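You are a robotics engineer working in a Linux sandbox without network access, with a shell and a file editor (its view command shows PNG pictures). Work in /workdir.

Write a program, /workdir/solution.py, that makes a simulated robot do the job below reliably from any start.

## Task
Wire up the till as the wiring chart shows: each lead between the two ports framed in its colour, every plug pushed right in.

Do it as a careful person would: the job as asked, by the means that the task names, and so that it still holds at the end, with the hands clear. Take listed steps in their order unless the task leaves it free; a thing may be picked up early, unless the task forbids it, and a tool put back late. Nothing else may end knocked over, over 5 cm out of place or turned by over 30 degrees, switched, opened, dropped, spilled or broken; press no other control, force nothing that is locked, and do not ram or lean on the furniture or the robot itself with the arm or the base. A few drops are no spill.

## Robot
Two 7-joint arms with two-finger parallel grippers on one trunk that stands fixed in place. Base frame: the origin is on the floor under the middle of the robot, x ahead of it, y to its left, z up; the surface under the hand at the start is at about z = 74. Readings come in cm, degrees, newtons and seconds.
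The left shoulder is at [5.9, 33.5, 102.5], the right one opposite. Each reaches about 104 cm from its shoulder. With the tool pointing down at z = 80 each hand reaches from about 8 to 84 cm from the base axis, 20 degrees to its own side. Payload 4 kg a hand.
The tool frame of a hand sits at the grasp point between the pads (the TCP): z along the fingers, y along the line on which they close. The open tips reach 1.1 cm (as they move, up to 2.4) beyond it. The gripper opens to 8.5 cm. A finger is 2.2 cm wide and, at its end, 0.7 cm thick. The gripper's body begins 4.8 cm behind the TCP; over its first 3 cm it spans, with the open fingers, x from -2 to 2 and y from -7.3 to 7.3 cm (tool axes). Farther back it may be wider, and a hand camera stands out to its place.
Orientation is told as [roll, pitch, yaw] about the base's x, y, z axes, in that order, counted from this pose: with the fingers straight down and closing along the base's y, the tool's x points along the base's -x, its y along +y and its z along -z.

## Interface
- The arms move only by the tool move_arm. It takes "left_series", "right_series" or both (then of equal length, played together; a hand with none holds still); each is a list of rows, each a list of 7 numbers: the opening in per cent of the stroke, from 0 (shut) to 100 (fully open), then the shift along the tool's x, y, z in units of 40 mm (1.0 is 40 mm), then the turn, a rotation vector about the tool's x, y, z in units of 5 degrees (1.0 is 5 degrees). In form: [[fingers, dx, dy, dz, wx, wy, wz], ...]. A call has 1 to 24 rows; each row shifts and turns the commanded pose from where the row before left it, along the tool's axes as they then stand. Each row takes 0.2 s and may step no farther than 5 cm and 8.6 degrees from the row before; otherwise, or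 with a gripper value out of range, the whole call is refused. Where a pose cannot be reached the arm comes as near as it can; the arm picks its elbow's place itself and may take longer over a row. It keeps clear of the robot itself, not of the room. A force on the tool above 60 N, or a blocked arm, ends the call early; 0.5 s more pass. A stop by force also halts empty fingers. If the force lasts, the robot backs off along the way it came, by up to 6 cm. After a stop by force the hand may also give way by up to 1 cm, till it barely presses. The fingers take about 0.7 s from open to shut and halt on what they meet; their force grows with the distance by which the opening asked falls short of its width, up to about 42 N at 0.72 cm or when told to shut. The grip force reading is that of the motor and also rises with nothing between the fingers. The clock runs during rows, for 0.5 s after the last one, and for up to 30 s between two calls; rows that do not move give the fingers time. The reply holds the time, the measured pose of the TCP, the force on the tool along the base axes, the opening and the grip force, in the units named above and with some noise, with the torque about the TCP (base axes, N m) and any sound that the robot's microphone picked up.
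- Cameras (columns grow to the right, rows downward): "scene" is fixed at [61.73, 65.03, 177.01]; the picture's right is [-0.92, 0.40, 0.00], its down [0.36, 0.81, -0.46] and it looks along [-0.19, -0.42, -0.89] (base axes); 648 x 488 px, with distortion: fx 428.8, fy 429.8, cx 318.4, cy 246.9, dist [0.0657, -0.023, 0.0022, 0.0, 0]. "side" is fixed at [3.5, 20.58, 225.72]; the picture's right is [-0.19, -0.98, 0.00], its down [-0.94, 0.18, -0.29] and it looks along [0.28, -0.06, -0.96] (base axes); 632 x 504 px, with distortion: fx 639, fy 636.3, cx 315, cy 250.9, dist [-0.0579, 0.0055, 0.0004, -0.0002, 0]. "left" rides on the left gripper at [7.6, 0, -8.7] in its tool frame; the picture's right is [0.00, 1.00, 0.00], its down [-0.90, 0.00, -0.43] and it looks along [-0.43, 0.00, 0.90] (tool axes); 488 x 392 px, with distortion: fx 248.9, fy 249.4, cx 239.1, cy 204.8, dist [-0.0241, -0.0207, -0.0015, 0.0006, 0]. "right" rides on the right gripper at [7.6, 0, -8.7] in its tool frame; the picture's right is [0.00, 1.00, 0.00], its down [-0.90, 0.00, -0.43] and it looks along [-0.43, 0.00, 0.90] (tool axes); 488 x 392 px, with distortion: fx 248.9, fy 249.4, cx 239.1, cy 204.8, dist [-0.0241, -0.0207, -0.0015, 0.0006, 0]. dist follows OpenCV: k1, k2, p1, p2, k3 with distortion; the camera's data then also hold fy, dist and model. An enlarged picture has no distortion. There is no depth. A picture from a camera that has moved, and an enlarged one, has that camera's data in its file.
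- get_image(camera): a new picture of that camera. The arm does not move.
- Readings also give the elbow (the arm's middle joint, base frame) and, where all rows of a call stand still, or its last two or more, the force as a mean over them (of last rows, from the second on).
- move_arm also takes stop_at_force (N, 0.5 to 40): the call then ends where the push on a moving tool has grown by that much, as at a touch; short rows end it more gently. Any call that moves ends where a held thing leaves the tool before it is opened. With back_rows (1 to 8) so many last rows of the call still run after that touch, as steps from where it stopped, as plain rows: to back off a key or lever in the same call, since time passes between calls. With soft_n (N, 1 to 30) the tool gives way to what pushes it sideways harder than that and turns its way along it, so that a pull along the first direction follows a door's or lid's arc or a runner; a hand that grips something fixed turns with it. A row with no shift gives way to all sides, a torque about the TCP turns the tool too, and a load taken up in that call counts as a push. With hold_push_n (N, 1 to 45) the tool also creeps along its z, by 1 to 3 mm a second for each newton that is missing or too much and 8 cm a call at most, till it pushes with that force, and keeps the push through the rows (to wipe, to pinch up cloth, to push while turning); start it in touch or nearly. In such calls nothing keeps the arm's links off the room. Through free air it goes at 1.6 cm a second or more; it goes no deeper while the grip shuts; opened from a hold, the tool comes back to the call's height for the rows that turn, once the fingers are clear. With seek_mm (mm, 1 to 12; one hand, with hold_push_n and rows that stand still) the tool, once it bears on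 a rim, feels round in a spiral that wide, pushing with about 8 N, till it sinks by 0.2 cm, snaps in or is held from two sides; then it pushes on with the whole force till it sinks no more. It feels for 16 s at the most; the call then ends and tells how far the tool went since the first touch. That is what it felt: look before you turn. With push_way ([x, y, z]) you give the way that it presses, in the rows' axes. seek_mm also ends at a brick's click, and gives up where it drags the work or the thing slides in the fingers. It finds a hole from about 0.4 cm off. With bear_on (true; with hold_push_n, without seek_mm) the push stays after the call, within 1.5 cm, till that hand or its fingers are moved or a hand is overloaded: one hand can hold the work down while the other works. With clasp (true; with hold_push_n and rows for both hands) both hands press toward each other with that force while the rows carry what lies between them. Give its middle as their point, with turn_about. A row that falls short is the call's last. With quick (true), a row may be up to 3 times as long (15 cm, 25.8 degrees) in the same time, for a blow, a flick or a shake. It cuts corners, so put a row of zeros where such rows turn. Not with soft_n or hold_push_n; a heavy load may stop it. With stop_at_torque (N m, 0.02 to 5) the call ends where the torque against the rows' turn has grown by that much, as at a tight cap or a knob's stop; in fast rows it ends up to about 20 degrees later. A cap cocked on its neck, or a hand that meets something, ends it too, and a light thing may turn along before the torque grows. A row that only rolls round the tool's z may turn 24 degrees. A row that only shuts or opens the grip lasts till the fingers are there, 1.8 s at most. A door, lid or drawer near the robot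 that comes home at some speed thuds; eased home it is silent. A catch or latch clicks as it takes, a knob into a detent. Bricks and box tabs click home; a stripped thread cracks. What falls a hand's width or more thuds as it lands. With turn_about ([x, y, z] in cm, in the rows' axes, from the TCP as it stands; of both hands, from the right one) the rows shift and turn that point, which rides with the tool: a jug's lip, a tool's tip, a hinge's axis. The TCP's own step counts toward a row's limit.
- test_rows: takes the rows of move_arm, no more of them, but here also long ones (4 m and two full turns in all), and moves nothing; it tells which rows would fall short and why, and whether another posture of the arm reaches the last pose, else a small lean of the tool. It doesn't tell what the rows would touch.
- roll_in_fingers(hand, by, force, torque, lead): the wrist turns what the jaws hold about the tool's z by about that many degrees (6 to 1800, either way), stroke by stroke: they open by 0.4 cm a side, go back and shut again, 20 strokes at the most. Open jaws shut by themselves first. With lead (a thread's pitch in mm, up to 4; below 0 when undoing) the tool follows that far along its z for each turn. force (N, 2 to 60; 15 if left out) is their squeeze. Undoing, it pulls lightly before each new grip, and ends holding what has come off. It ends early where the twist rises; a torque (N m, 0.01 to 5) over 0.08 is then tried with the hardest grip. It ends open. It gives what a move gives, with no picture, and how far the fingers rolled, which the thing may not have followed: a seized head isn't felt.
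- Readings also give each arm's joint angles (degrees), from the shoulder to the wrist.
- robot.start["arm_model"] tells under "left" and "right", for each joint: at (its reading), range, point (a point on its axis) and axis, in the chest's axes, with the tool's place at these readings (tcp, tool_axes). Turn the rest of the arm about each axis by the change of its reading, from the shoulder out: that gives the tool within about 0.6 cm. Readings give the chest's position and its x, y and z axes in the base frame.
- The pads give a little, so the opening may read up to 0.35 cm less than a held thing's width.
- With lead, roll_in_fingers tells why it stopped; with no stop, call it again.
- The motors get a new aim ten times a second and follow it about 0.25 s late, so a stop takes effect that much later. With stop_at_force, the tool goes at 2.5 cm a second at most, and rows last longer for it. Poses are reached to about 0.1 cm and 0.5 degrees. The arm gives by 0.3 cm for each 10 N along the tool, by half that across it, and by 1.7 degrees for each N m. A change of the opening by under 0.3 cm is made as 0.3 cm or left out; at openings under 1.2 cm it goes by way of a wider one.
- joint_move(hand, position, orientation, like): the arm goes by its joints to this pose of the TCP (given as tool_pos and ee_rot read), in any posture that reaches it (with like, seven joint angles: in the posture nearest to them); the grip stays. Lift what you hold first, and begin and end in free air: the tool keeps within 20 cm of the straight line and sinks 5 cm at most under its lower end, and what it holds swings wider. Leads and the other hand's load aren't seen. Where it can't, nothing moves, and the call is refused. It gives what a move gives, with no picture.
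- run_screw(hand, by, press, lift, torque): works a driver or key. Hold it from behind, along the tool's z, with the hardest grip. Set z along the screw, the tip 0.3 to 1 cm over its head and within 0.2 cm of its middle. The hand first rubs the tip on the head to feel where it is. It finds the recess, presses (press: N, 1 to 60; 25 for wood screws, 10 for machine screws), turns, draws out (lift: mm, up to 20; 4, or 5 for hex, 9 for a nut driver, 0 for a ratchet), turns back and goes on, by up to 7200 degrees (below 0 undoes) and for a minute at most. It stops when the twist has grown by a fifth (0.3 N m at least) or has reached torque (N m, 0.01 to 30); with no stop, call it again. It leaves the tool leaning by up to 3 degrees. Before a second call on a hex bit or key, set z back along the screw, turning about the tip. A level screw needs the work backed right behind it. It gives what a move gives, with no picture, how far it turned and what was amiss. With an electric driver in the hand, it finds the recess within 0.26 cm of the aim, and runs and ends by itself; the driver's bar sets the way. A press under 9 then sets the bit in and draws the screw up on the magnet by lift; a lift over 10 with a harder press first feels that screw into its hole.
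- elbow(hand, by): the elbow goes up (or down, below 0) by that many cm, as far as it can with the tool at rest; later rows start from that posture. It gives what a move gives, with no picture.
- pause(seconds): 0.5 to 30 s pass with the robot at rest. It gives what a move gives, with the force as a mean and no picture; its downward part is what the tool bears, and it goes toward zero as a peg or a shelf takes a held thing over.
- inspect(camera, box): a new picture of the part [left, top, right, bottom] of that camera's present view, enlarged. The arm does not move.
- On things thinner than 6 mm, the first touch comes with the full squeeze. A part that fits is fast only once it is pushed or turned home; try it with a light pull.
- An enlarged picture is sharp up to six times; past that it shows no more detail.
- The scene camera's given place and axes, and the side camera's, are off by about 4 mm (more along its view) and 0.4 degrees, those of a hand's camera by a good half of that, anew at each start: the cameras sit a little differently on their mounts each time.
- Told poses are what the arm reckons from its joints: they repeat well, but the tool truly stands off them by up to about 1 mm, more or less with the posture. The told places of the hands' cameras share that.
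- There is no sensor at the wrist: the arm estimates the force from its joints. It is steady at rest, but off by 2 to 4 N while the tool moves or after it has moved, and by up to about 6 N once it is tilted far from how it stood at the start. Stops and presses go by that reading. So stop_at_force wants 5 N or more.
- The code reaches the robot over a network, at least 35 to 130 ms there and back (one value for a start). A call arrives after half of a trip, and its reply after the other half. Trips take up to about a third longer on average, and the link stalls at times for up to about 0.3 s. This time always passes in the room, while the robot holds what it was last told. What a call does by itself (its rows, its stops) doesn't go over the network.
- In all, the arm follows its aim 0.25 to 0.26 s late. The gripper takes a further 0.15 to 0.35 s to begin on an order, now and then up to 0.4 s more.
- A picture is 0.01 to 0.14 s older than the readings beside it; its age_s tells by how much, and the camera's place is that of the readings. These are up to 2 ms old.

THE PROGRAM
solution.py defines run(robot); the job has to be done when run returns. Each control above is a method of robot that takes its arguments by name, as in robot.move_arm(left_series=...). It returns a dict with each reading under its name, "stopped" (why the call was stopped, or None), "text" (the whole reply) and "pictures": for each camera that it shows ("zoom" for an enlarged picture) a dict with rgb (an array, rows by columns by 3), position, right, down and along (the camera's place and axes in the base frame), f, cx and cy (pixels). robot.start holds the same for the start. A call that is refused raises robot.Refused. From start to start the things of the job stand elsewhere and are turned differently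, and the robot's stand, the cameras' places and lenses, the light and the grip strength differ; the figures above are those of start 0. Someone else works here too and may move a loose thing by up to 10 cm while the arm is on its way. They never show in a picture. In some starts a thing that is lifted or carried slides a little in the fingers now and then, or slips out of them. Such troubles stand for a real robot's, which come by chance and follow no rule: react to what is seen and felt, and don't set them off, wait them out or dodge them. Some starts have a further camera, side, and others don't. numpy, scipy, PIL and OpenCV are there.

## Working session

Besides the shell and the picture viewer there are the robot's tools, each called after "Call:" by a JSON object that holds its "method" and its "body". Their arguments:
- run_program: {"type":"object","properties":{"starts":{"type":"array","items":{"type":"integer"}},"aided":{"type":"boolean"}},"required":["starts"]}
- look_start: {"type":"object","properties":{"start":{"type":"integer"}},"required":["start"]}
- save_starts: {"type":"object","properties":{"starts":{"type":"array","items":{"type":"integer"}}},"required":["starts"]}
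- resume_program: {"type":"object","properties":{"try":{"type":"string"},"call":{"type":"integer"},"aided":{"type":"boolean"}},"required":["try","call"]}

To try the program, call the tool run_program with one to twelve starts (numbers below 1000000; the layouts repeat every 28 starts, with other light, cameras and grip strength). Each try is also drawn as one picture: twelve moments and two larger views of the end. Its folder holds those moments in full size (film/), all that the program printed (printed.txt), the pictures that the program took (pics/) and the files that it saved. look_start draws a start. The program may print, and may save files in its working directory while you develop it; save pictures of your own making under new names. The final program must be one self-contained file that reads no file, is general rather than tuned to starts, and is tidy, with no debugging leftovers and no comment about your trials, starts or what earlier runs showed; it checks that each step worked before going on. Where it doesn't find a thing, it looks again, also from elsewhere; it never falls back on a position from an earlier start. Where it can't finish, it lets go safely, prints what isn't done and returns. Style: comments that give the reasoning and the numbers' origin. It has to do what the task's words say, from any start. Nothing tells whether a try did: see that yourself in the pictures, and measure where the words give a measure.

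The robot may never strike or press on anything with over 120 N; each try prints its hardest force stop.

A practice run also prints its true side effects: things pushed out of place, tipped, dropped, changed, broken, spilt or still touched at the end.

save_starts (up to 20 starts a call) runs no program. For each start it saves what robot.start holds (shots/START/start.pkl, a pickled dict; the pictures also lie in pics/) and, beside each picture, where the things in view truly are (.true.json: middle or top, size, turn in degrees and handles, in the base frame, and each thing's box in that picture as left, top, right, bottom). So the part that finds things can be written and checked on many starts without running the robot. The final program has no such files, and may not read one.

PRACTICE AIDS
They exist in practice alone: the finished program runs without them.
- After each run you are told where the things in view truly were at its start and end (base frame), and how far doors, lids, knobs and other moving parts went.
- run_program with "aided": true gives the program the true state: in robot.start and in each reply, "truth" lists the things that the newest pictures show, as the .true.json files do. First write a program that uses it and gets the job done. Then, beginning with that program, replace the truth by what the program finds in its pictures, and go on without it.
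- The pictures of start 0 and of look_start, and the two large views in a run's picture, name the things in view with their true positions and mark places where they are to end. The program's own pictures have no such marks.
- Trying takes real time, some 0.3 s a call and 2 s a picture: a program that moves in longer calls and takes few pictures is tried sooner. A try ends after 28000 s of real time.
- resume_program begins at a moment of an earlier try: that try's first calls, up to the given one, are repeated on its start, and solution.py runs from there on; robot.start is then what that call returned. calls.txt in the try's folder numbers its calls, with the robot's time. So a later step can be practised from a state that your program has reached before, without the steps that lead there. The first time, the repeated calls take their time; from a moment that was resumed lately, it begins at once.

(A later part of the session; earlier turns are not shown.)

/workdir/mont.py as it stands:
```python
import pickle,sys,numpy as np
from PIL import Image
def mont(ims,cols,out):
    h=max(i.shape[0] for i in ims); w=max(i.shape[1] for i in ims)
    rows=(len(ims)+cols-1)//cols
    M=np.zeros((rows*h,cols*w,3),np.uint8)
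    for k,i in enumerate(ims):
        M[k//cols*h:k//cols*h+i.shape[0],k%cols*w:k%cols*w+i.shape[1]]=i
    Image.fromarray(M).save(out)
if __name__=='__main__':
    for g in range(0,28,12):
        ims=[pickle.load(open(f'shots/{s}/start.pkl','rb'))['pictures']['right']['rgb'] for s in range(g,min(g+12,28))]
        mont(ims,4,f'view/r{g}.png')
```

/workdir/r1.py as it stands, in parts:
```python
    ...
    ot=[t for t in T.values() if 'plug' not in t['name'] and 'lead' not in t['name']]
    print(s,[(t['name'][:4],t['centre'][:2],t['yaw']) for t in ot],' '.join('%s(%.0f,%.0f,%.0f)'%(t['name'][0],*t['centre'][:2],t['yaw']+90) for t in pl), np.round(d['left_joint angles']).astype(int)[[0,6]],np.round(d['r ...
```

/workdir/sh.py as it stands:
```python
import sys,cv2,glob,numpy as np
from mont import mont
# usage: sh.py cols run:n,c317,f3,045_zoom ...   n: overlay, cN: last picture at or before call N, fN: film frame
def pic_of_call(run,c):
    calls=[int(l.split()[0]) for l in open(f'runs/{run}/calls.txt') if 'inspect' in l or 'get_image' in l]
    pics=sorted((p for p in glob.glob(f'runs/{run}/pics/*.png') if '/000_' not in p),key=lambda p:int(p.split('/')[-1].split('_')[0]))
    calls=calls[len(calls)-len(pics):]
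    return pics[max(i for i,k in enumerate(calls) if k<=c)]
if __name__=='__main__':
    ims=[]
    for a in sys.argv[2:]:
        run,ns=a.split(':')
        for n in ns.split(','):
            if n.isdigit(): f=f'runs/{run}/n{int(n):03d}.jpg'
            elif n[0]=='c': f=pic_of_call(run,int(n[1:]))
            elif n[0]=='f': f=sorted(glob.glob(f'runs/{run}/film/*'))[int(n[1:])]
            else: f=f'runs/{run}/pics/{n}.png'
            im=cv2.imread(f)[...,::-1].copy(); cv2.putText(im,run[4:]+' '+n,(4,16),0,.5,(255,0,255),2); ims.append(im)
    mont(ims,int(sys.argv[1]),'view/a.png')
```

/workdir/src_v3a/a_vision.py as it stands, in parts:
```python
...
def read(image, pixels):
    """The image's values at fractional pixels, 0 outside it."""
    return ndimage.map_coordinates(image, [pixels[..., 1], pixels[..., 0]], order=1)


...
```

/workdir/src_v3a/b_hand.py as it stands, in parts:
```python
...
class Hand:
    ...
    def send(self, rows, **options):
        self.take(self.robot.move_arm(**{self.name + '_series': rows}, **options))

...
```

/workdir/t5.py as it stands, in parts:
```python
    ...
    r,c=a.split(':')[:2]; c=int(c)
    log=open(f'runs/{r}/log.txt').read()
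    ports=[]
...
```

View /workdir/view/a.png

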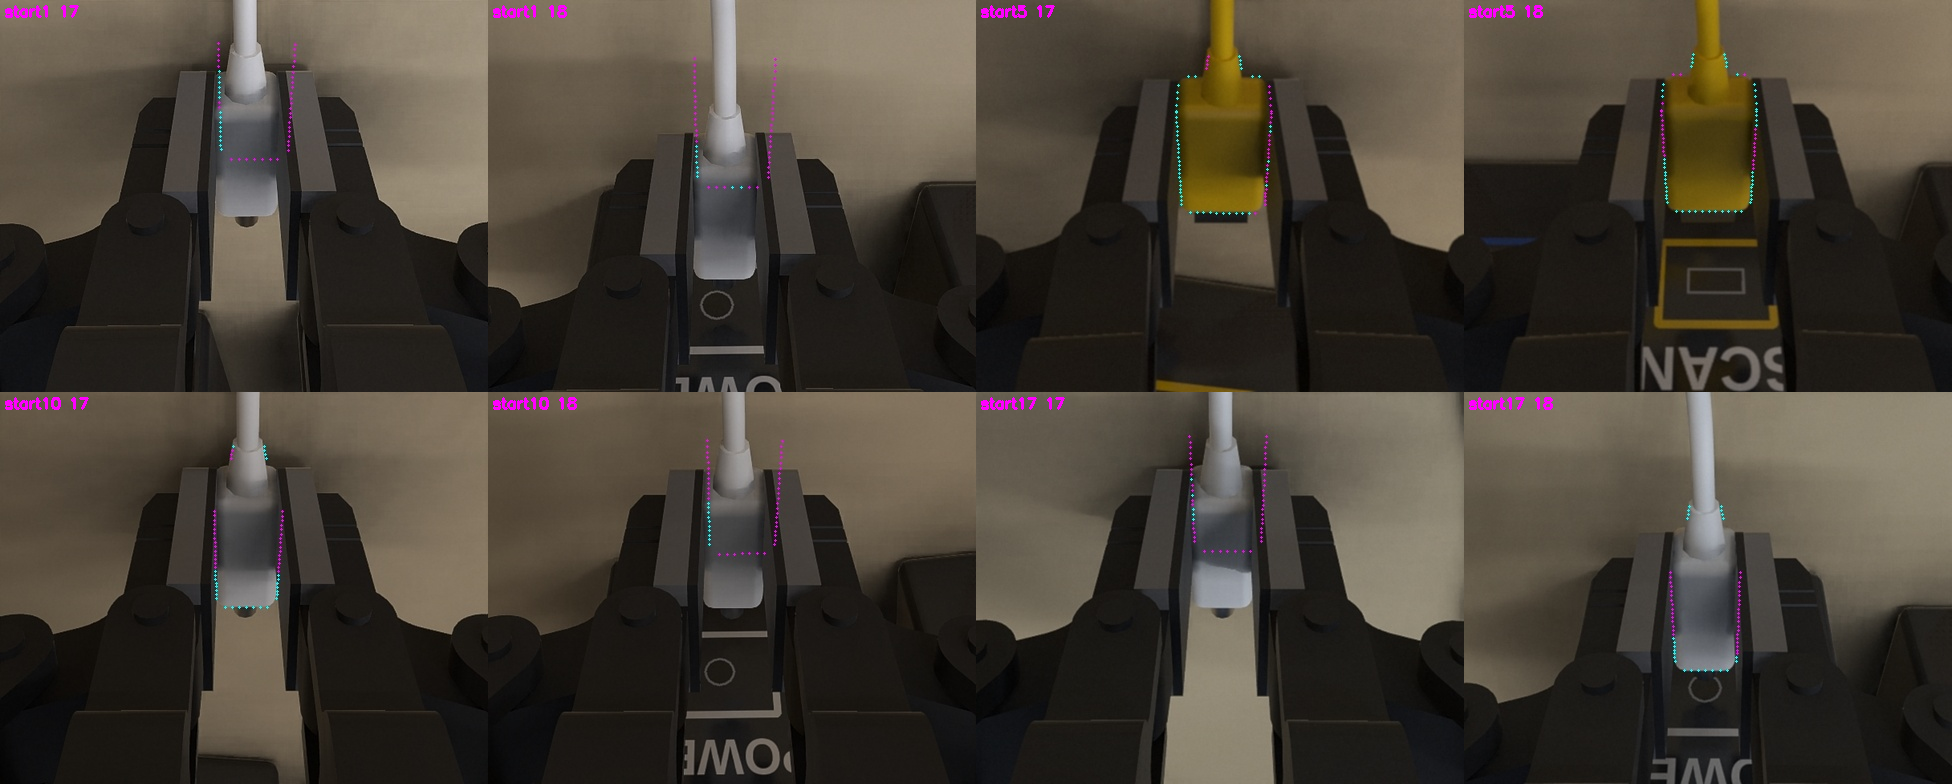

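```bash
cd /workdir && cat > lg.py <<'EOF'
import re,sys
# compact log: lg.py run from to
r=sys.argv[1]; a=int(sys.argv[2]) if len(sys.argv)>2 else 0; b=int(sys.argv[3]) if len(sys.argv)>3 else 99999
full=len(sys.argv)>4
for l in open(f'runs/{r}/log.txt'):
    m=re.match(r'\[(\d+)\] *(.*)',l)
    if not m: print(l.rstrip()[:160]); continue
    if not a<=int(m[1])<=b: continue
    t=m[2]
    if not full and not re.match(r'==|TROUBLE|~|find again|lay',t): continue
    if "None ['heard: snap']" in t and not full: continue
    t=re.sub(r'stopped in row \d+ \(\w+ hand\): the force on the tool changed.*?line','FORCE',t)
    t=re.sub(r'np.float64\(([^)]*)\)',r'\1',t); t=re.sub(r' +',' ',t); t=re.sub(r'\[ ?(\S+) (\S+) \S+ -?0\. -?0\. (\S+) ?\]',lambda m:'(%.0f,%.0f,%.0f)'%tuple(float(x) for x in m.groups()) if abs(float(m[1]))>10 else m[0],t)
    t=re.sub(r'FORCE.*','FORCE',t).replace('move_arm ','')
    print(m[1],t[:230 if t.startswith('push') else 150])
EOF
python lg.py 020_start21 | head -60; echo; grep -h "push" runs/020_start*/log.txt | awk '{n=NF; s=($0~/snap/); if(!s) print}' | cut -c1-200 | head -20; grep -h "push" runs/020_start*/log.txt | grep snap | python -c "
import sys,re
F=[max(int(x) for x in re.findall(r'/(-?\d+),',l)) for l in sys.stdin]; print(sorted(F))"
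```

```text
41 == white ('right', -12.0, True) (55,-34,-6) (59,-36,-4) 
89 == blue ('left', -12.0, True) (50,32,0) (61,28,-0) 
129 == blue ('left', -12.0, True) (50,22,-6) (62,10,0) 
171 == green ('right', -12.0, True) (48,-12,-24) (61,-16,-0) 
209 == white ('right', -12.0, True) (55,-24,0) (61,-6,-0) 
224 lay down (49,-6,0) 
232 ~ None ['heard: thud'] 
237 find again white [array([61.27, -6.05, 78.04, 0. , 0. , -0.44])] 
260 == white ('right', -12.0, True) (54,-6,48) (61,-6,-0) 
325 == red ('right', -12.0, True) (55,-0,0) (61,-25,-0) 
375 == red ('left', -12.0, True) (55,10,54) (61,-1,-0) 
414 == drag green (61,-4,6) hidden False hooks {} grips 0 first False 
438 == yellow ('left', -12.0, True) (48,16,60) (59,41,-1) 
490 == drag green (53,-3,-72) hidden False hooks {} grips 0 first False 
490 TROUBLE the green cord can be taken nowhere 
496 == drag yellow (56,-0,-24) hidden False hooks {'green': 1.9000000000000001} grips 0 first False 
524 == green ('left', -12.0, True) (34,9,174) (62,5,0) 
539 ~ FORCE
572 == drag yellow (49,3,-174) hidden False hooks {'green': 1.4000000000000001} grips 2 first False 
572 TROUBLE the yellow cord can be taken nowhere 
578 == drag yellow (49,3,-174) hidden False hooks {'green': 1.5} grips 2 first False 
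578 TROUBLE the yellow cord can be taken nowhere 
584 == drag yellow (49,3,-174) hidden False hooks {'green': 1.5} grips 2 first False 
584 TROUBLE the yellow cord can be taken nowhere 
590 == drag yellow (49,3,-174) hidden False hooks {'green': 1.5} grips 2 first False 
590 TROUBLE the yellow cord can be taken nowhere 
596 == drag yellow (49,3,-174) hidden False hooks {'green': 1.4000000000000001} grips 2 first False 
596 TROUBLE the yellow cord can be taken nowhere 
602 == drag yellow (49,3,-174) hidden False hooks {'green': 1.5} grips 2 first False 
602 TROUBLE the yellow cord can be taken nowhere 
608 == drag yellow (49,3,-174) hidden False hooks {'green': 1.5} grips 2 first False 
608 TROUBLE the yellow cord can be taken nowhere 
614 == drag yellow (49,3,-174) hidden False hooks {'green': 1.4000000000000001} grips 2 first False 
614 TROUBLE the yellow cord can be taken nowhere 
620 == drag yellow (49,3,-174) hidden False hooks {'green': 1.5} grips 2 first False 
620 TROUBLE the yellow cord can be taken nowhere 

[160] push -0.21/-9,-3,-2 -0.20/-6,-3,-2 -0.19/1,-3,0 -0.19/5,-3,2 -0.19/13,-4,5 -0.18/16,-4,5 -0.18/20,-4,5 -0.15/26,-4,6 0.02/25,-1,2 0.12/25,-0,2 0.18/26,1,3 0.26/24,0,1 0.36/25,-0,2 0.36/25,-0,1 0
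[3, 6, 9, 10, 10, 10, 11, 11, 11, 12, 12, 12, 12, 12, 12, 12, 13, 13, 14, 14, 14, 14, 14, 14, 15, 15, 15, 15, 15, 15, 15, 15, 15, 15, 15, 16, 16, 16, 16, 16, 16, 16, 16, 16, 16, 17, 17, 17, 17, 17, 18, 18, 18, 18, 18, 18, 18, 18, 19, 19, 19, 19, 19, 20, 20, 20, 20, 20, 20, 20, 20, 20, 20, 21, 22, 22, 22, 22, 22, 23, 23, 24, 24, 24, 25, 25, 25, 25, 25, 25, 26, 26, 26, 26, 27, 28, 28, 28, 29, 29, 29, 32, 33, 34, 35, 36, 36, 37, 39]
```

```bash
cd /workdir && grep -E "survey|costs" runs/020_start21/log.txt | cut -c1-130 | tail -n +11 | head -18; python lg.py 020_start21 260 325 f | grep push
```

```text
[257] survey 6 w(54,-6,48|1.1|48) g(57,-6,-36|1.1|48) r(55,-0,0|1.2|47) y(56,6,30|1.2|47) r(55,10,0|1.2|47) y(49,17,30|1.2|47)  #5
[257] costs w-6:1.0 r-0:3.3g r10:24.0g g-6:10.7wry y6:37.2rgb y17:4.7rgb 
[322] survey 6 g(57,-6,-36|1.1|48) r(55,-0,0|1.2|47) y(56,6,30|1.2|47) r(55,10,0|1.2|47) y(49,17,30|1.2|47)  #59
[322] costs r-0:3.3g r10:23.9g g-6:4.6wry y6:37.2rgb y17:4.7rgb 
[372] survey 2 g(61,-4,0|1.1|48) y(55,4,54|1.2|47) r(55,10,54|1.1|48) y(49,17,48|1.1|47)  #66
[372] costs r10:4.3g g-4:7.0wry y4:37.3rgb y17:4.8rgb 
[414] survey 2 g(61,-4,6|0.9|48) y(56,3,54|1.2|47) y(49,17,48|1.0|48)  #73
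[414] costs g-4:2.6wry y3:23.8rgb y17:3.3rgb 
[437] survey 2 g(53,-5,36|1.1|48) y(51,-3,54|1.2|47) y(48,16,60|1.0|47)  #75
[437] costs g-5:17.5wry y-3:40.2rgb y16:3.7rg 
[490] survey 2 g(53,-3,-72|1.0|2) y(56,0,-24|1.2|48)  #82
[490] costs g-3:4.8 y0:17.8gb 
[496] survey 2 g(53,-3,-72|1.0|2) y(56,-0,-24|1.2|48)  #83
[496] costs g-3:18.2y y-0:17.8gb 
[521] survey 2 y(41,4,-60|1.2|48) g(34,9,174|1.0|46)  #85
[521] costs g9:3.3wr y4:3.6b 
[572] survey 2 y(49,3,-174|1.2|4)  #92
[572] costs y3:0.1g 
294 push -0.72/-0,2,-1 -0.58/2,1,1 -0.58/7,-0,3 -0.56/12,-1,4 -0.25/15,-3,7 -0.17/19,-1,7 -0.15/23,-3,7 -0.14/27,-3,8 -0.12/29,-4,2 -0.10/35,-4,2 -0.10/39,-4,2 -0.10/39,-4,2 -0.06/36,-2,2 0.18/32,-1,-1 0.37/33,-2,2 heard: snap [ 0. -0
```

```bash
cd /workdir && cat > sv.py <<'EOF'
import sys,re,cv2,numpy as np
from mont import mont
# sv.py run call,call,...  : survey overlays (cropped) at or before these calls
ims=[]
for a in sys.argv[1:]:
    r,cs=a.split(':')
    S=[(int(m[1]),int(m[2])) for m in re.finditer(r'^\[(\d+)\] survey .*#(\d+)',open(f'runs/{r}/log.txt').read(),re.M)]
    for c in (map(int,cs.split(',')) if cs!='all' else [s[0] for s in S]):
        k,n=[s for s in S if s[0]<=c][-1]
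        im=cv2.imread(f'runs/{r}/n{n:03d}.jpg')[...,::-1].copy(); cv2.putText(im,f'{r[4:]} {k}',(4,16),0,.5,(255,0,255),2); ims.append(im)
mont(ims,2,'view/a.png')
EOF
python sv.py 020_start21:41,372,414,437,490,521,572,620
```

```text
(no output)
```

View /workdir/view/a.png

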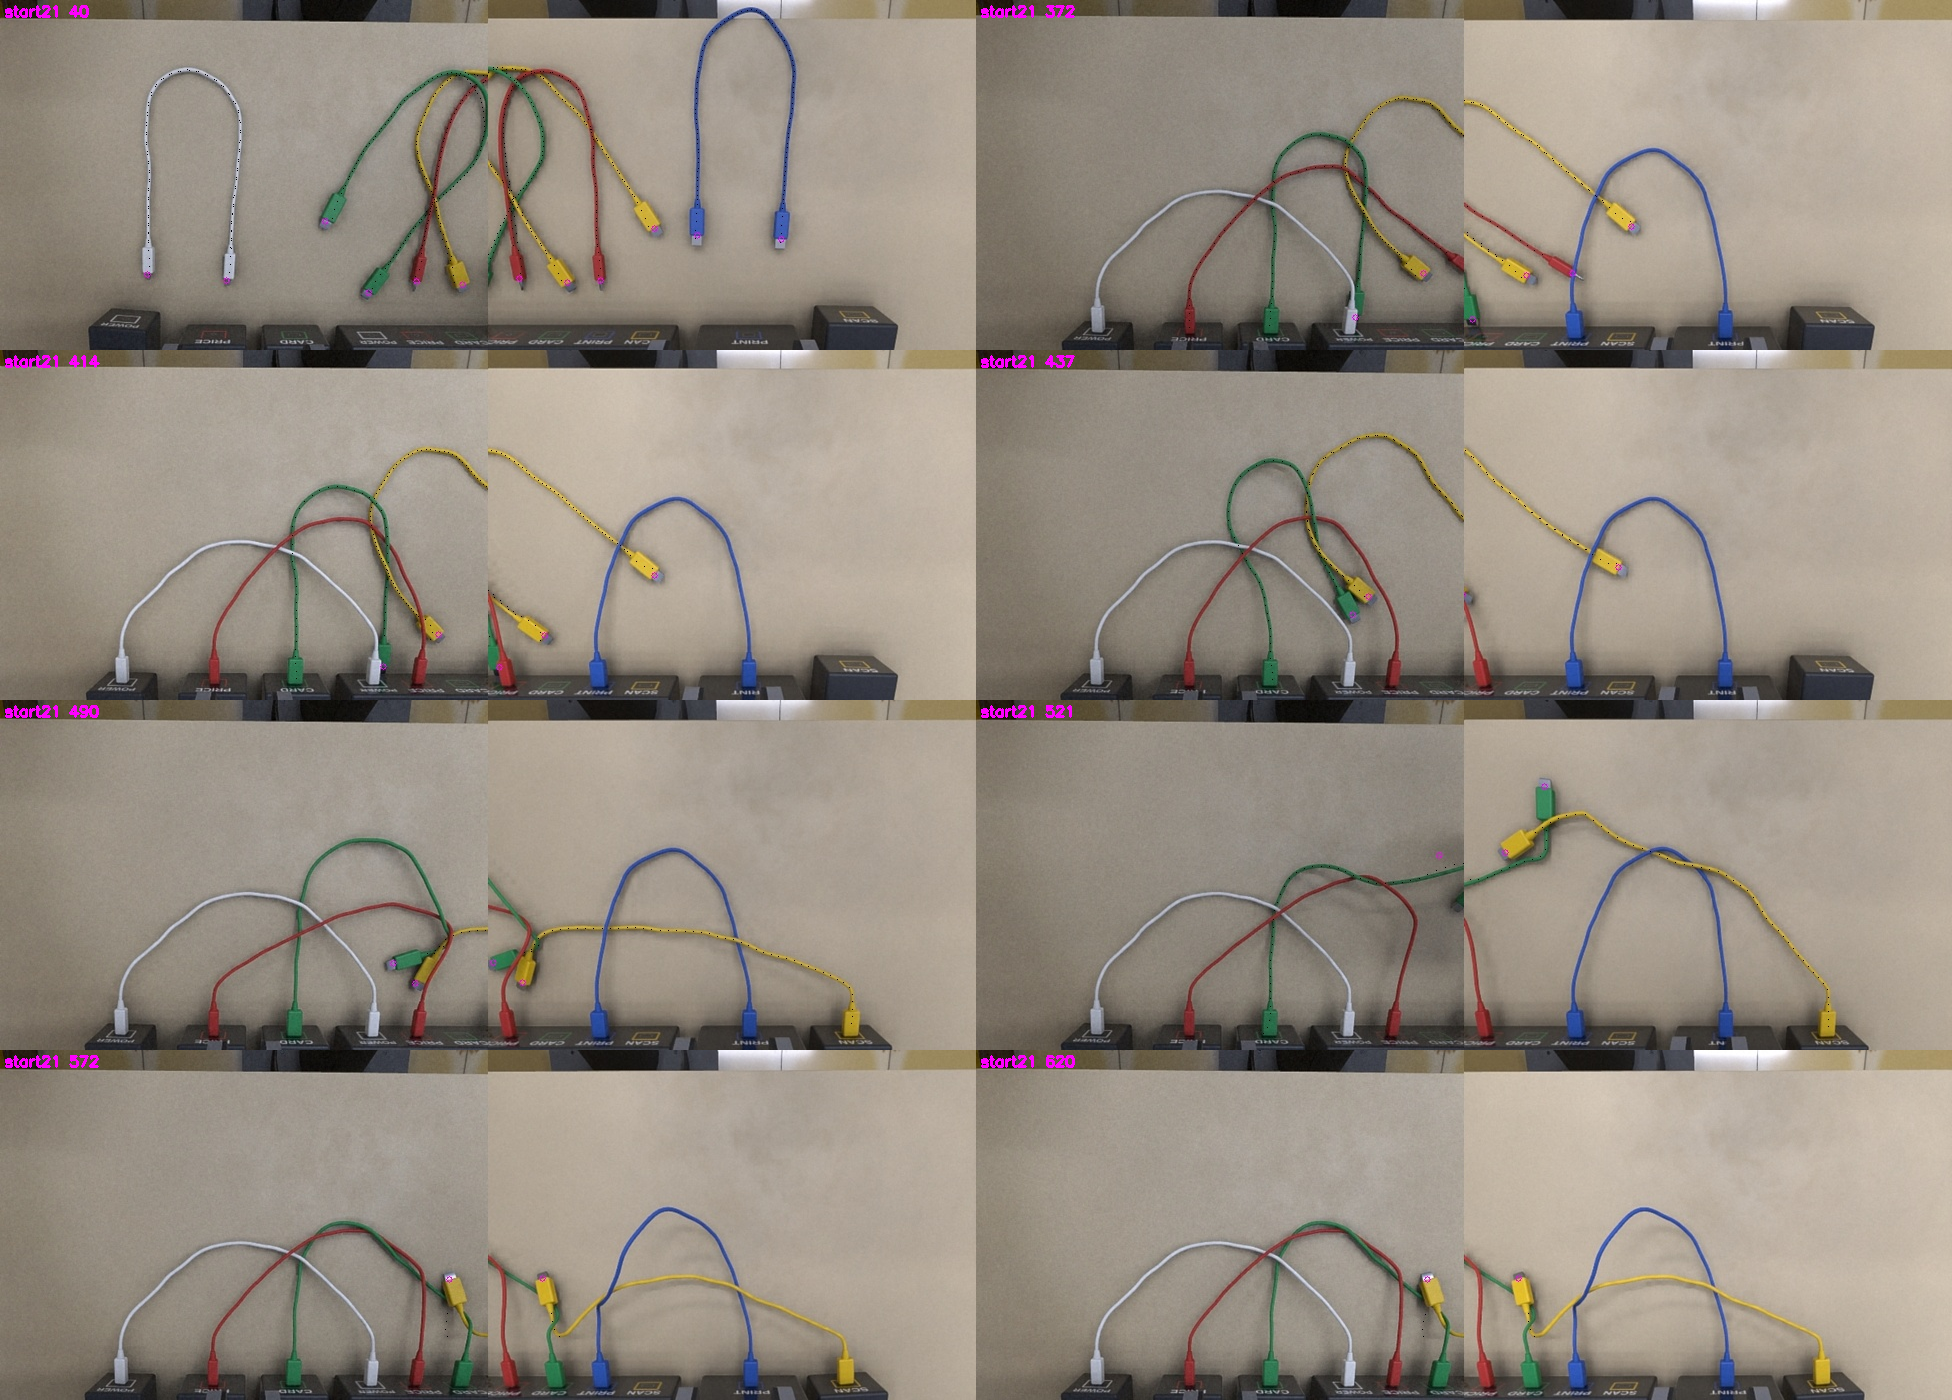

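```bash
cd /workdir && for s in 5 2 10 11 17; do echo "--- $s"; python lg.py 020_start$s | sed -E "s/\('(left|right)', //; s/, True\)//; s/hidden False //" | cut -c1-75 | tr '\n' ';' | cut -c1-1700; echo; done
```

```text
--- 5
41 == yellow -12.0 (57,15,12) (61,16,0) ;83 == yellow -12.0 (55,25,12) (59,40,1) ;130 == white -12.0 (51,-24,-24) (60,-34,-27) ;169 find again white [] ;178 find again white [] ;185 find again white [] ;191 find again white [] ;191 TROUBLE a white port is not to be found ;198 == blue -12.0 (53,37,30) (62,10,0) ;243 == blue -12.0 (48,47,84) (61,28,0) ;286 == red -12.0 (56,-6,36) (61,-25,0) ;331 == red -12.0 (48,-2,60) (62,-1,0) ;373 == green -12.0 (53,-15,-42) (61,5,0) ;419 == white -12.0 (60,-19,-6) (62,-6,0) ;458 == green -12.0 (58,-14,-12) (61,-16,0) ;475 TROUBLE the fingers did not close on the green plug alone ;481 == drag green (58,-14,-6) hooks {} grips 10 first True ;496 ~ FORCE;497 ~ FORCE;500 TROUBLE the right arm stopped: FORCE;506 == missing white (60,-34,-27) ;514 find again white [array([ 61.82, -34.26, 78.02, 0. , 0. , -36. ])] ;518 == missing red (62,-25,0) ;526 find again red [array([ 60.47, -22.86, 78.02, 0. , 0. , -24. ])] ;530 == mend red False True ;541 == mend red True False ;542 ~ FORCE;543 ~ FORCE;546 TROUBLE the right arm stopped: FORCE;553 == green -12.0 (49,-15,-60) (61,-16,0) ;

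--- 2
45 == white -12.0 (55,-32,36) (58,-36,-1) ;83 find again white [array([ 60.81, -35.93, 77.91, 0. , 0. , -6. ])] ;94 == blue -12.0 (52,32,-12) (61,28,-0) ;138 == green -12.0 (54,-8,18) (60,5,1) ;184 == green -12.0 (57,-18,-30) (61,-16,1) ;220 == white -12.0 (50,-24,30) (61,-6,1) ;261 == yellow -12.0 (47,17,-12) (60,40,13) ;303 == yellow -12.0 (43,5,-84) (62,17,0) ;347 == blue -12.0 (50,22,-12) (62,11,0) ;390 == red -12.0 (54,-0,6) (61,-25,0) ;430 == drag red (53,8,66) hooks {} grips 0 first False ;458 == red -12.0 (48,-2,66) (61,-1,0) ;551 find again yellow [] ;557 find again yellow [] ;564 find again yellow [] ;570 find again yellow [] ;628 find again yellow [] ;634 find again yellow [] ;637 find again yellow [array([60.29, 39.73, 77.9 , 0. , 0. , 24. ])] ;

--- 10
43 == white -12.0 (57,-48,0) (65,-50,-8) ;78 == white -12.0 (57,-38,0) (66,-21,3) ;117 == green -12.0 (60,-33,24) (66,-30,2) ;176 == green -12.0 (55,-24,24) (66,-10,3) ;225 == red -12.0 (58,-6,-12) (66,-40,0) ;274 == red -12.0 (55,0,84) (67,-15,0) ;327 == yellow -12.0 (61,-0,30) (67,2,-1) ;365 == blue -12.0 (50,16,-6) (66,-4,-1) ;406 == blue -12.0 (51,27,72) (65,14,-2) ;449 == yellow -12.0 (57,10,18) (65,27,0) ;

--- 11
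53 == white -12.0 (44,-42,-18) (59,-45,-2) ;98 == white -12.0 (48,-30,36) (59,-16,-2) ;144 == green -12.0 (50,-15,24) (61,-26,-0) ;184 == yellow -12.0 (53,7,6) (61,32,-6) ;223 == red -12.0 (54,-9,-12) (61,-35,-0) ;269 == yellow -12.0 (51,-4,-66) (60,6,2) ;280 ~ FORCE;281 ~ FORCE;284 TROUBLE the left arm stopped: FORCE;293 == green -12.0 (50,-7,48) (61,-5,2) ;339 == red -12.0 (45,-3,72) (62,-10,-0) ;382 == drag yellow (49,-5,-78) hooks {} grips 12 first True ;406 == yellow -12.0 (47,2,-66) (62,7,-0) ;447 == blue -12.0 (53,26,30) (62,1,-0) ;457 ~ FORCE;490 == blue -12.0 (48,36,60) (61,19,-1) ;502 ~ FORCE;

--- 17
41 == white -12.0 (48,-34,18) (60,-40,1) ;86 == blue -12.0 (44,26,-12) (61,24,-1) ;129 == green -12.0 (53,-23,36) (61,-21,0) ;168 == green -12.0 (48,-15,30) (61,-0,-0) ;206 == white -12.0 (44,-22,60) (62,-11,0) ;246 == yellow -12.0 (43,11,18) (59,36,4) ;299 == yellow -12.0 (46,3,-66) (62,11,-0) ;340 == red -12.0 (41,7,-72) (61,-30,-0) ;389 == red -12.0 (51,4,60) (62,-6,0) ;429 == blue -12.0 (43,14,-54) (62,6,0) ;
```

```bash
cd /workdir && for s in 12 14 22 25 3; do echo "--- $s"; python lg.py 020_start$s | grep -v -E "white|FORCE|fell short" | sed -E "s/\('(left|right)', //; s/, True\)//; s/hidden False //" | cut -c1-75 | tr '\n' ';' | cut -c1-1300; echo; done
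```

```text
--- 12
128 == green -12.0 (50,-1,12) (65,0,-1) ;173 == green -12.0 (53,-13,-24) (66,-21,0) ;293 == red -12.0 (57,-6,6) (66,-31,0) ;340 == red -4.0 (58,4,66) (66,-5,-0) ;387 == blue -12.0 (60,18,0) (66,6,-0) ;428 == drag blue (59,28,30) hooks {} grips 0 first False ;476 == yellow -12.0 (57,14,-12) (67,11,-0) ;516 == blue -12.0 (42,25,54) (66,23,0) ;558 == yellow -12.0 (60,23,18) (64,35,-0) ;

--- 14
74 == yellow -12.0 (61,4,6) (69,6,4) ;175 == yellow -12.0 (60,14,6) (71,30,8) ;215 == green -12.0 (60,-16,-6) (71,-26,0) ;368 == blue -12.0 (66,28,18) (71,1,-1) ;417 == blue -12.0 (62,35,66) (71,18,-0) ;492 == red -12.0 (65,-11,24) (71,-35,-1) ;536 == drag red (60,-2,60) hooks {} grips 0 first False ;561 == green -12.0 (61,-5,54) (71,-5,-2) ;606 == red -4.0 (48,-16,78) (71,-11,-0) ;

--- 22
44 == green -12.0 (54,-10,-18) (66,-10,-1) ;237 == yellow -12.0 (58,2,0) (66,2,-1) ;275 == yellow -12.0 (58,12,-6) (65,26,4) ;317 == blue -12.0 (55,19,0) (64,13,3) ;372 == blue -12.0 (61,7,6) (67,-5,0) ;453 == green -12.0 (50,-19,-18) (66,-30,-2) ;504 == red -12.0 (63,-14,12) (66,-40,-0) ;541 == drag red (61,-7,60) hooks {} grips 0 first False ;567 == red -12.0 (55,-17,42) (67,-15,0) ;

--- 25
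41 == green -12.0 (44,-20,18) (51,-20,-0) ;158 == green -12.0 (40,-10,24) (51,0,-1) ;324 == red -12.0 (45,-4,-6) (51,-30,-0) ;368 == red -12.0 (44,6,66) (51,-6,-1) ;415 == blue -12.0 (46,35,36) (52,5,1) ;459 == blue -12.0 (40,39,72) (50,23,3) ;507 == yellow -12.0 (45,11,6) (49,36,7) ;551 == drag yellow (45,2,-60) hooks {} grips 0 first False ;575 == yellow -12.0 (40,11,-60) (52,11,0) ;

--- 3
59 == green -12.0 (54,-19,-18) (61,-16,0) ;103 == green -12.0 (57,-9,-12) (61,5,0) ;310 == red -12.0 (55,11,0) (61,-25,0) ;353 == blue -12.0 (53,37,0) (61,11,0) ;399 == blue -12.0 (52,44,66) (60,29,0) ;440 == drag red (45,12,84) hooks {} grips 0 first False ;475 == red -12.0 (43,-1,66) (61,-2,-2) ;480 == drag red (43,-1,67) hooks {} grips 12 first False ;504 == red -12.0 (38,-14,78) (61,-2,-2) ;545 == drag yellow (48,-3,-54) hooks {'green': 0.2} grips 12 first False ;577 == yellow -12.0 (41,7,-54) (59,41,3) ;625 == yellow -12.0 (43,7,-78) (62,15,0) ;
```

```bash
cd /workdir && python lg.py 020_start5 160 170 f | head -8;  python lg.py 020_start5 458 546 f | grep -v -E "survey|costs|^[0-9]+ port" | head -40; python lg.py 020_start2 540 640 f | grep -E "seat port|find ag" | sed -n '3,5p;18,30p'
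```

```text
161 seat port [ 0.2 -0.12 0. 0. 0. 2.59] 0.21 #34
168 port red (61,-25,0) 1.00 #35
169 port white (63,-35,-6) 0.46 #36
169 find again white [] 
458 == green ('right', -12.0, True) (58,-14,-12) (61,-16,0) 
463 close green (58,-14,-13) 0.63 moved 0.18 1.25 [0.151, 0.129, 0.167, 0.102] #84
472 grasp green 1.70 0.60 gap 1.80 [-0.7 -0.3 2.6] dz 0.07 [-0.06 0.02 -0.01] covered 0.111 #85
475 TROUBLE the fingers did not close on the green plug alone 
481 == drag green (58,-14,-6) hidden False hooks {} grips 10 first True 
489 pinch right 0 (43,-9,-34) (43,-9,-34) goal (33,7,-59) 0.00 #87
493 pinched 0.32 [-0.8 0.5 0.6] 
496 ~ FORCE
497 ~ FORCE
500 TROUBLE the right arm stopped: FORCE
506 == missing white (60,-34,-27) 
511 seat port [-0.12 0.64 0. 0. 0. -0.9 ] 0.23 #89
514 find again white [array([ 61.82, -34.26, 78.02, 0. , 0. , -36. ])] 
518 seat port [-0.35 0.3 0. 0. 0. 2.64] 0.85 #90
518 seat plug [-0.04 0.06 0. 0. 0. -1.12] 0.98 #91
518 == missing red (62,-25,0) 
523 seat port [-0.31 0.19 0. 0. 0. 0.33] 0.19 #92
526 find again red [array([ 60.47, -22.86, 78.02, 0. , 0. , -24. ])] 
530 seat port [-0.37 0.1 0. 0. 0. -0.34] 0.88 #93
530 seat plug [ 0.05 0. 0. 0. 0. -1.79] 1.00 #94
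530 == mend red False True 
534 grasp red 2.30 None gap 1.21 [-2. -1.3 1.6] dz -0.20 [ 1.69 0.03 -0. ] covered 0.000 #95
541 seat port [-0.01 -0.3 0. 0. 0. 5.5 ] 0.48 #96
541 seat plug [-0.85 0.24 0. 0. 0. -6.36] 0.76 #97
541 == mend red True False 
542 ~ FORCE
543 ~ FORCE
546 TROUBLE the right arm stopped: FORCE
557 find again yellow [] 
564 find again yellow [] 
570 find again yellow [] 
637 find again yellow [array([60.29, 39.73, 77.9 , 0. , 0. , 24. ])] 
```

```bash
cd /workdir && python lg.py 020_start2 540 640 f | sed -n '1,4p' ; python lg.py 020_start2 628 640 f | cut -c1-80 | tail -8; python sv.py 020_start5:458,506; cp view/a.png view/b.png; python sh.py 4 020_start5:84,85,95,96,34,c164 020_start2:c546,c549; python -c "
import cv2,numpy as np
a=cv2.imread('view/a.png');b=cv2.imread('view/b.png');cv2.imwrite('view/a.png',np.r_[b,a])"
```

```text
544 seat port [-0.28 -0.81 0. 0. 0. 5.68] 0.31 #107
551 port white (63,39,17) 0.42 #108
551 find again yellow [] 
557 find again yellow [] 
628 find again yellow [] 
634 find again yellow [] 
637 find again yellow [array([60.29, 39.73, 77.9 , 0. , 0. , 24. ])] 
```

View /workdir/view/a.png

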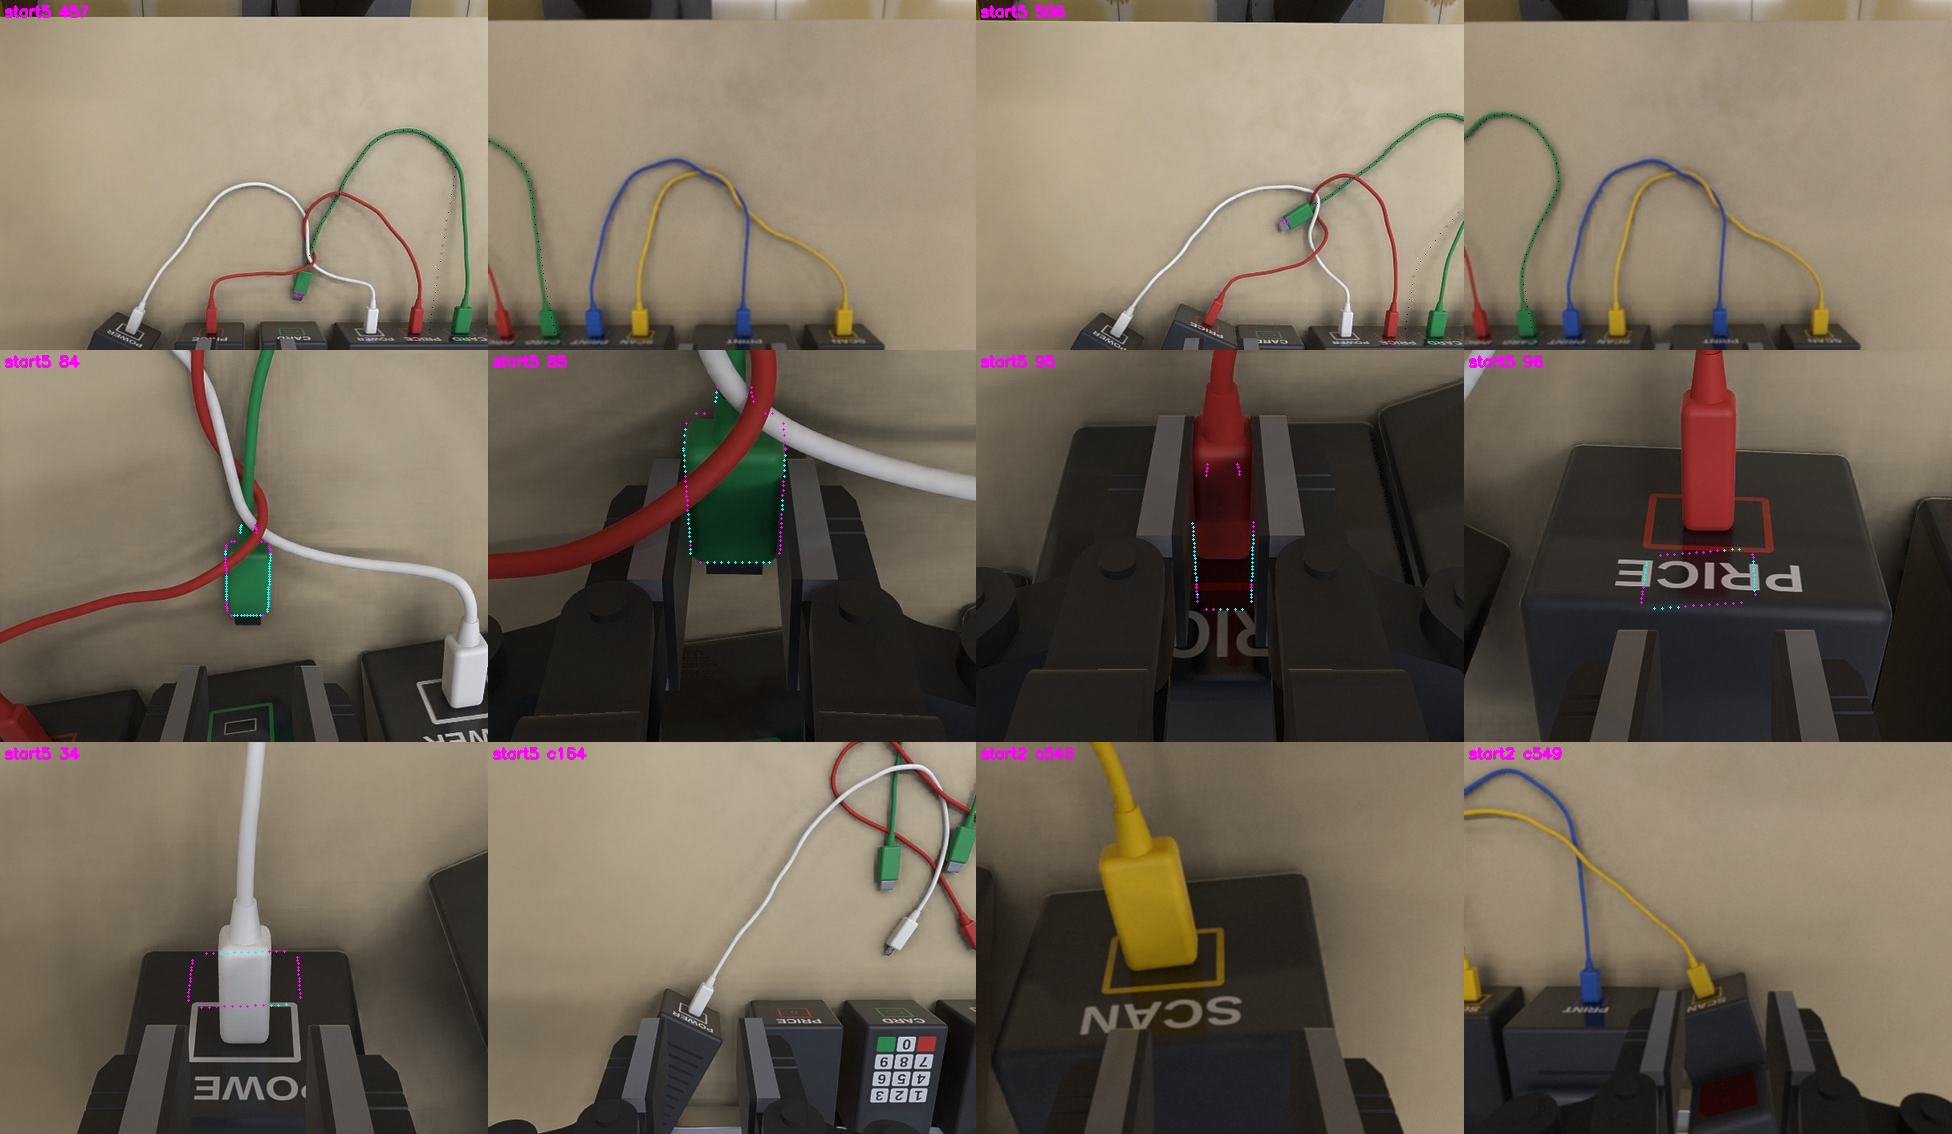

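```bash
cd /workdir && for r in 012 014 020; do echo $r $(grep -l "left the tool" runs/${r}_start*/log.txt | wc -l) of $(ls -d runs/${r}_start* | wc -l); done; grep -h "left the tool" runs/01[24]_start*/log.txt | grep '~' | cut -c1-200 | head -5; grep -n "left the tool" -B3 runs/014_start*/log.txt | cut -c1-140 | head -12
```

```text
012 4 of 8
014 0 of 4
020 0 of 12
[217]    ~ move_arm stopped in row 5 (left hand): the held thing left the tool; the commanded pose is now the measured one [] 
[314]    ~ move_arm stopped in row 4 (right hand): the held thing left the tool; the commanded pose is now the measured one [] 
[434]    ~ move_arm stopped in row 3 (right hand): the held thing left the tool; the commanded pose is now the measured one [] 
[306]    ~ move_arm stopped in row 3 (left hand): the held thing left the tool; the commanded pose is now the measured one [] 
[440]    ~ move_arm stopped in row 4 (right hand): the held thing left the tool; the commanded pose is now the measured one [] 
```

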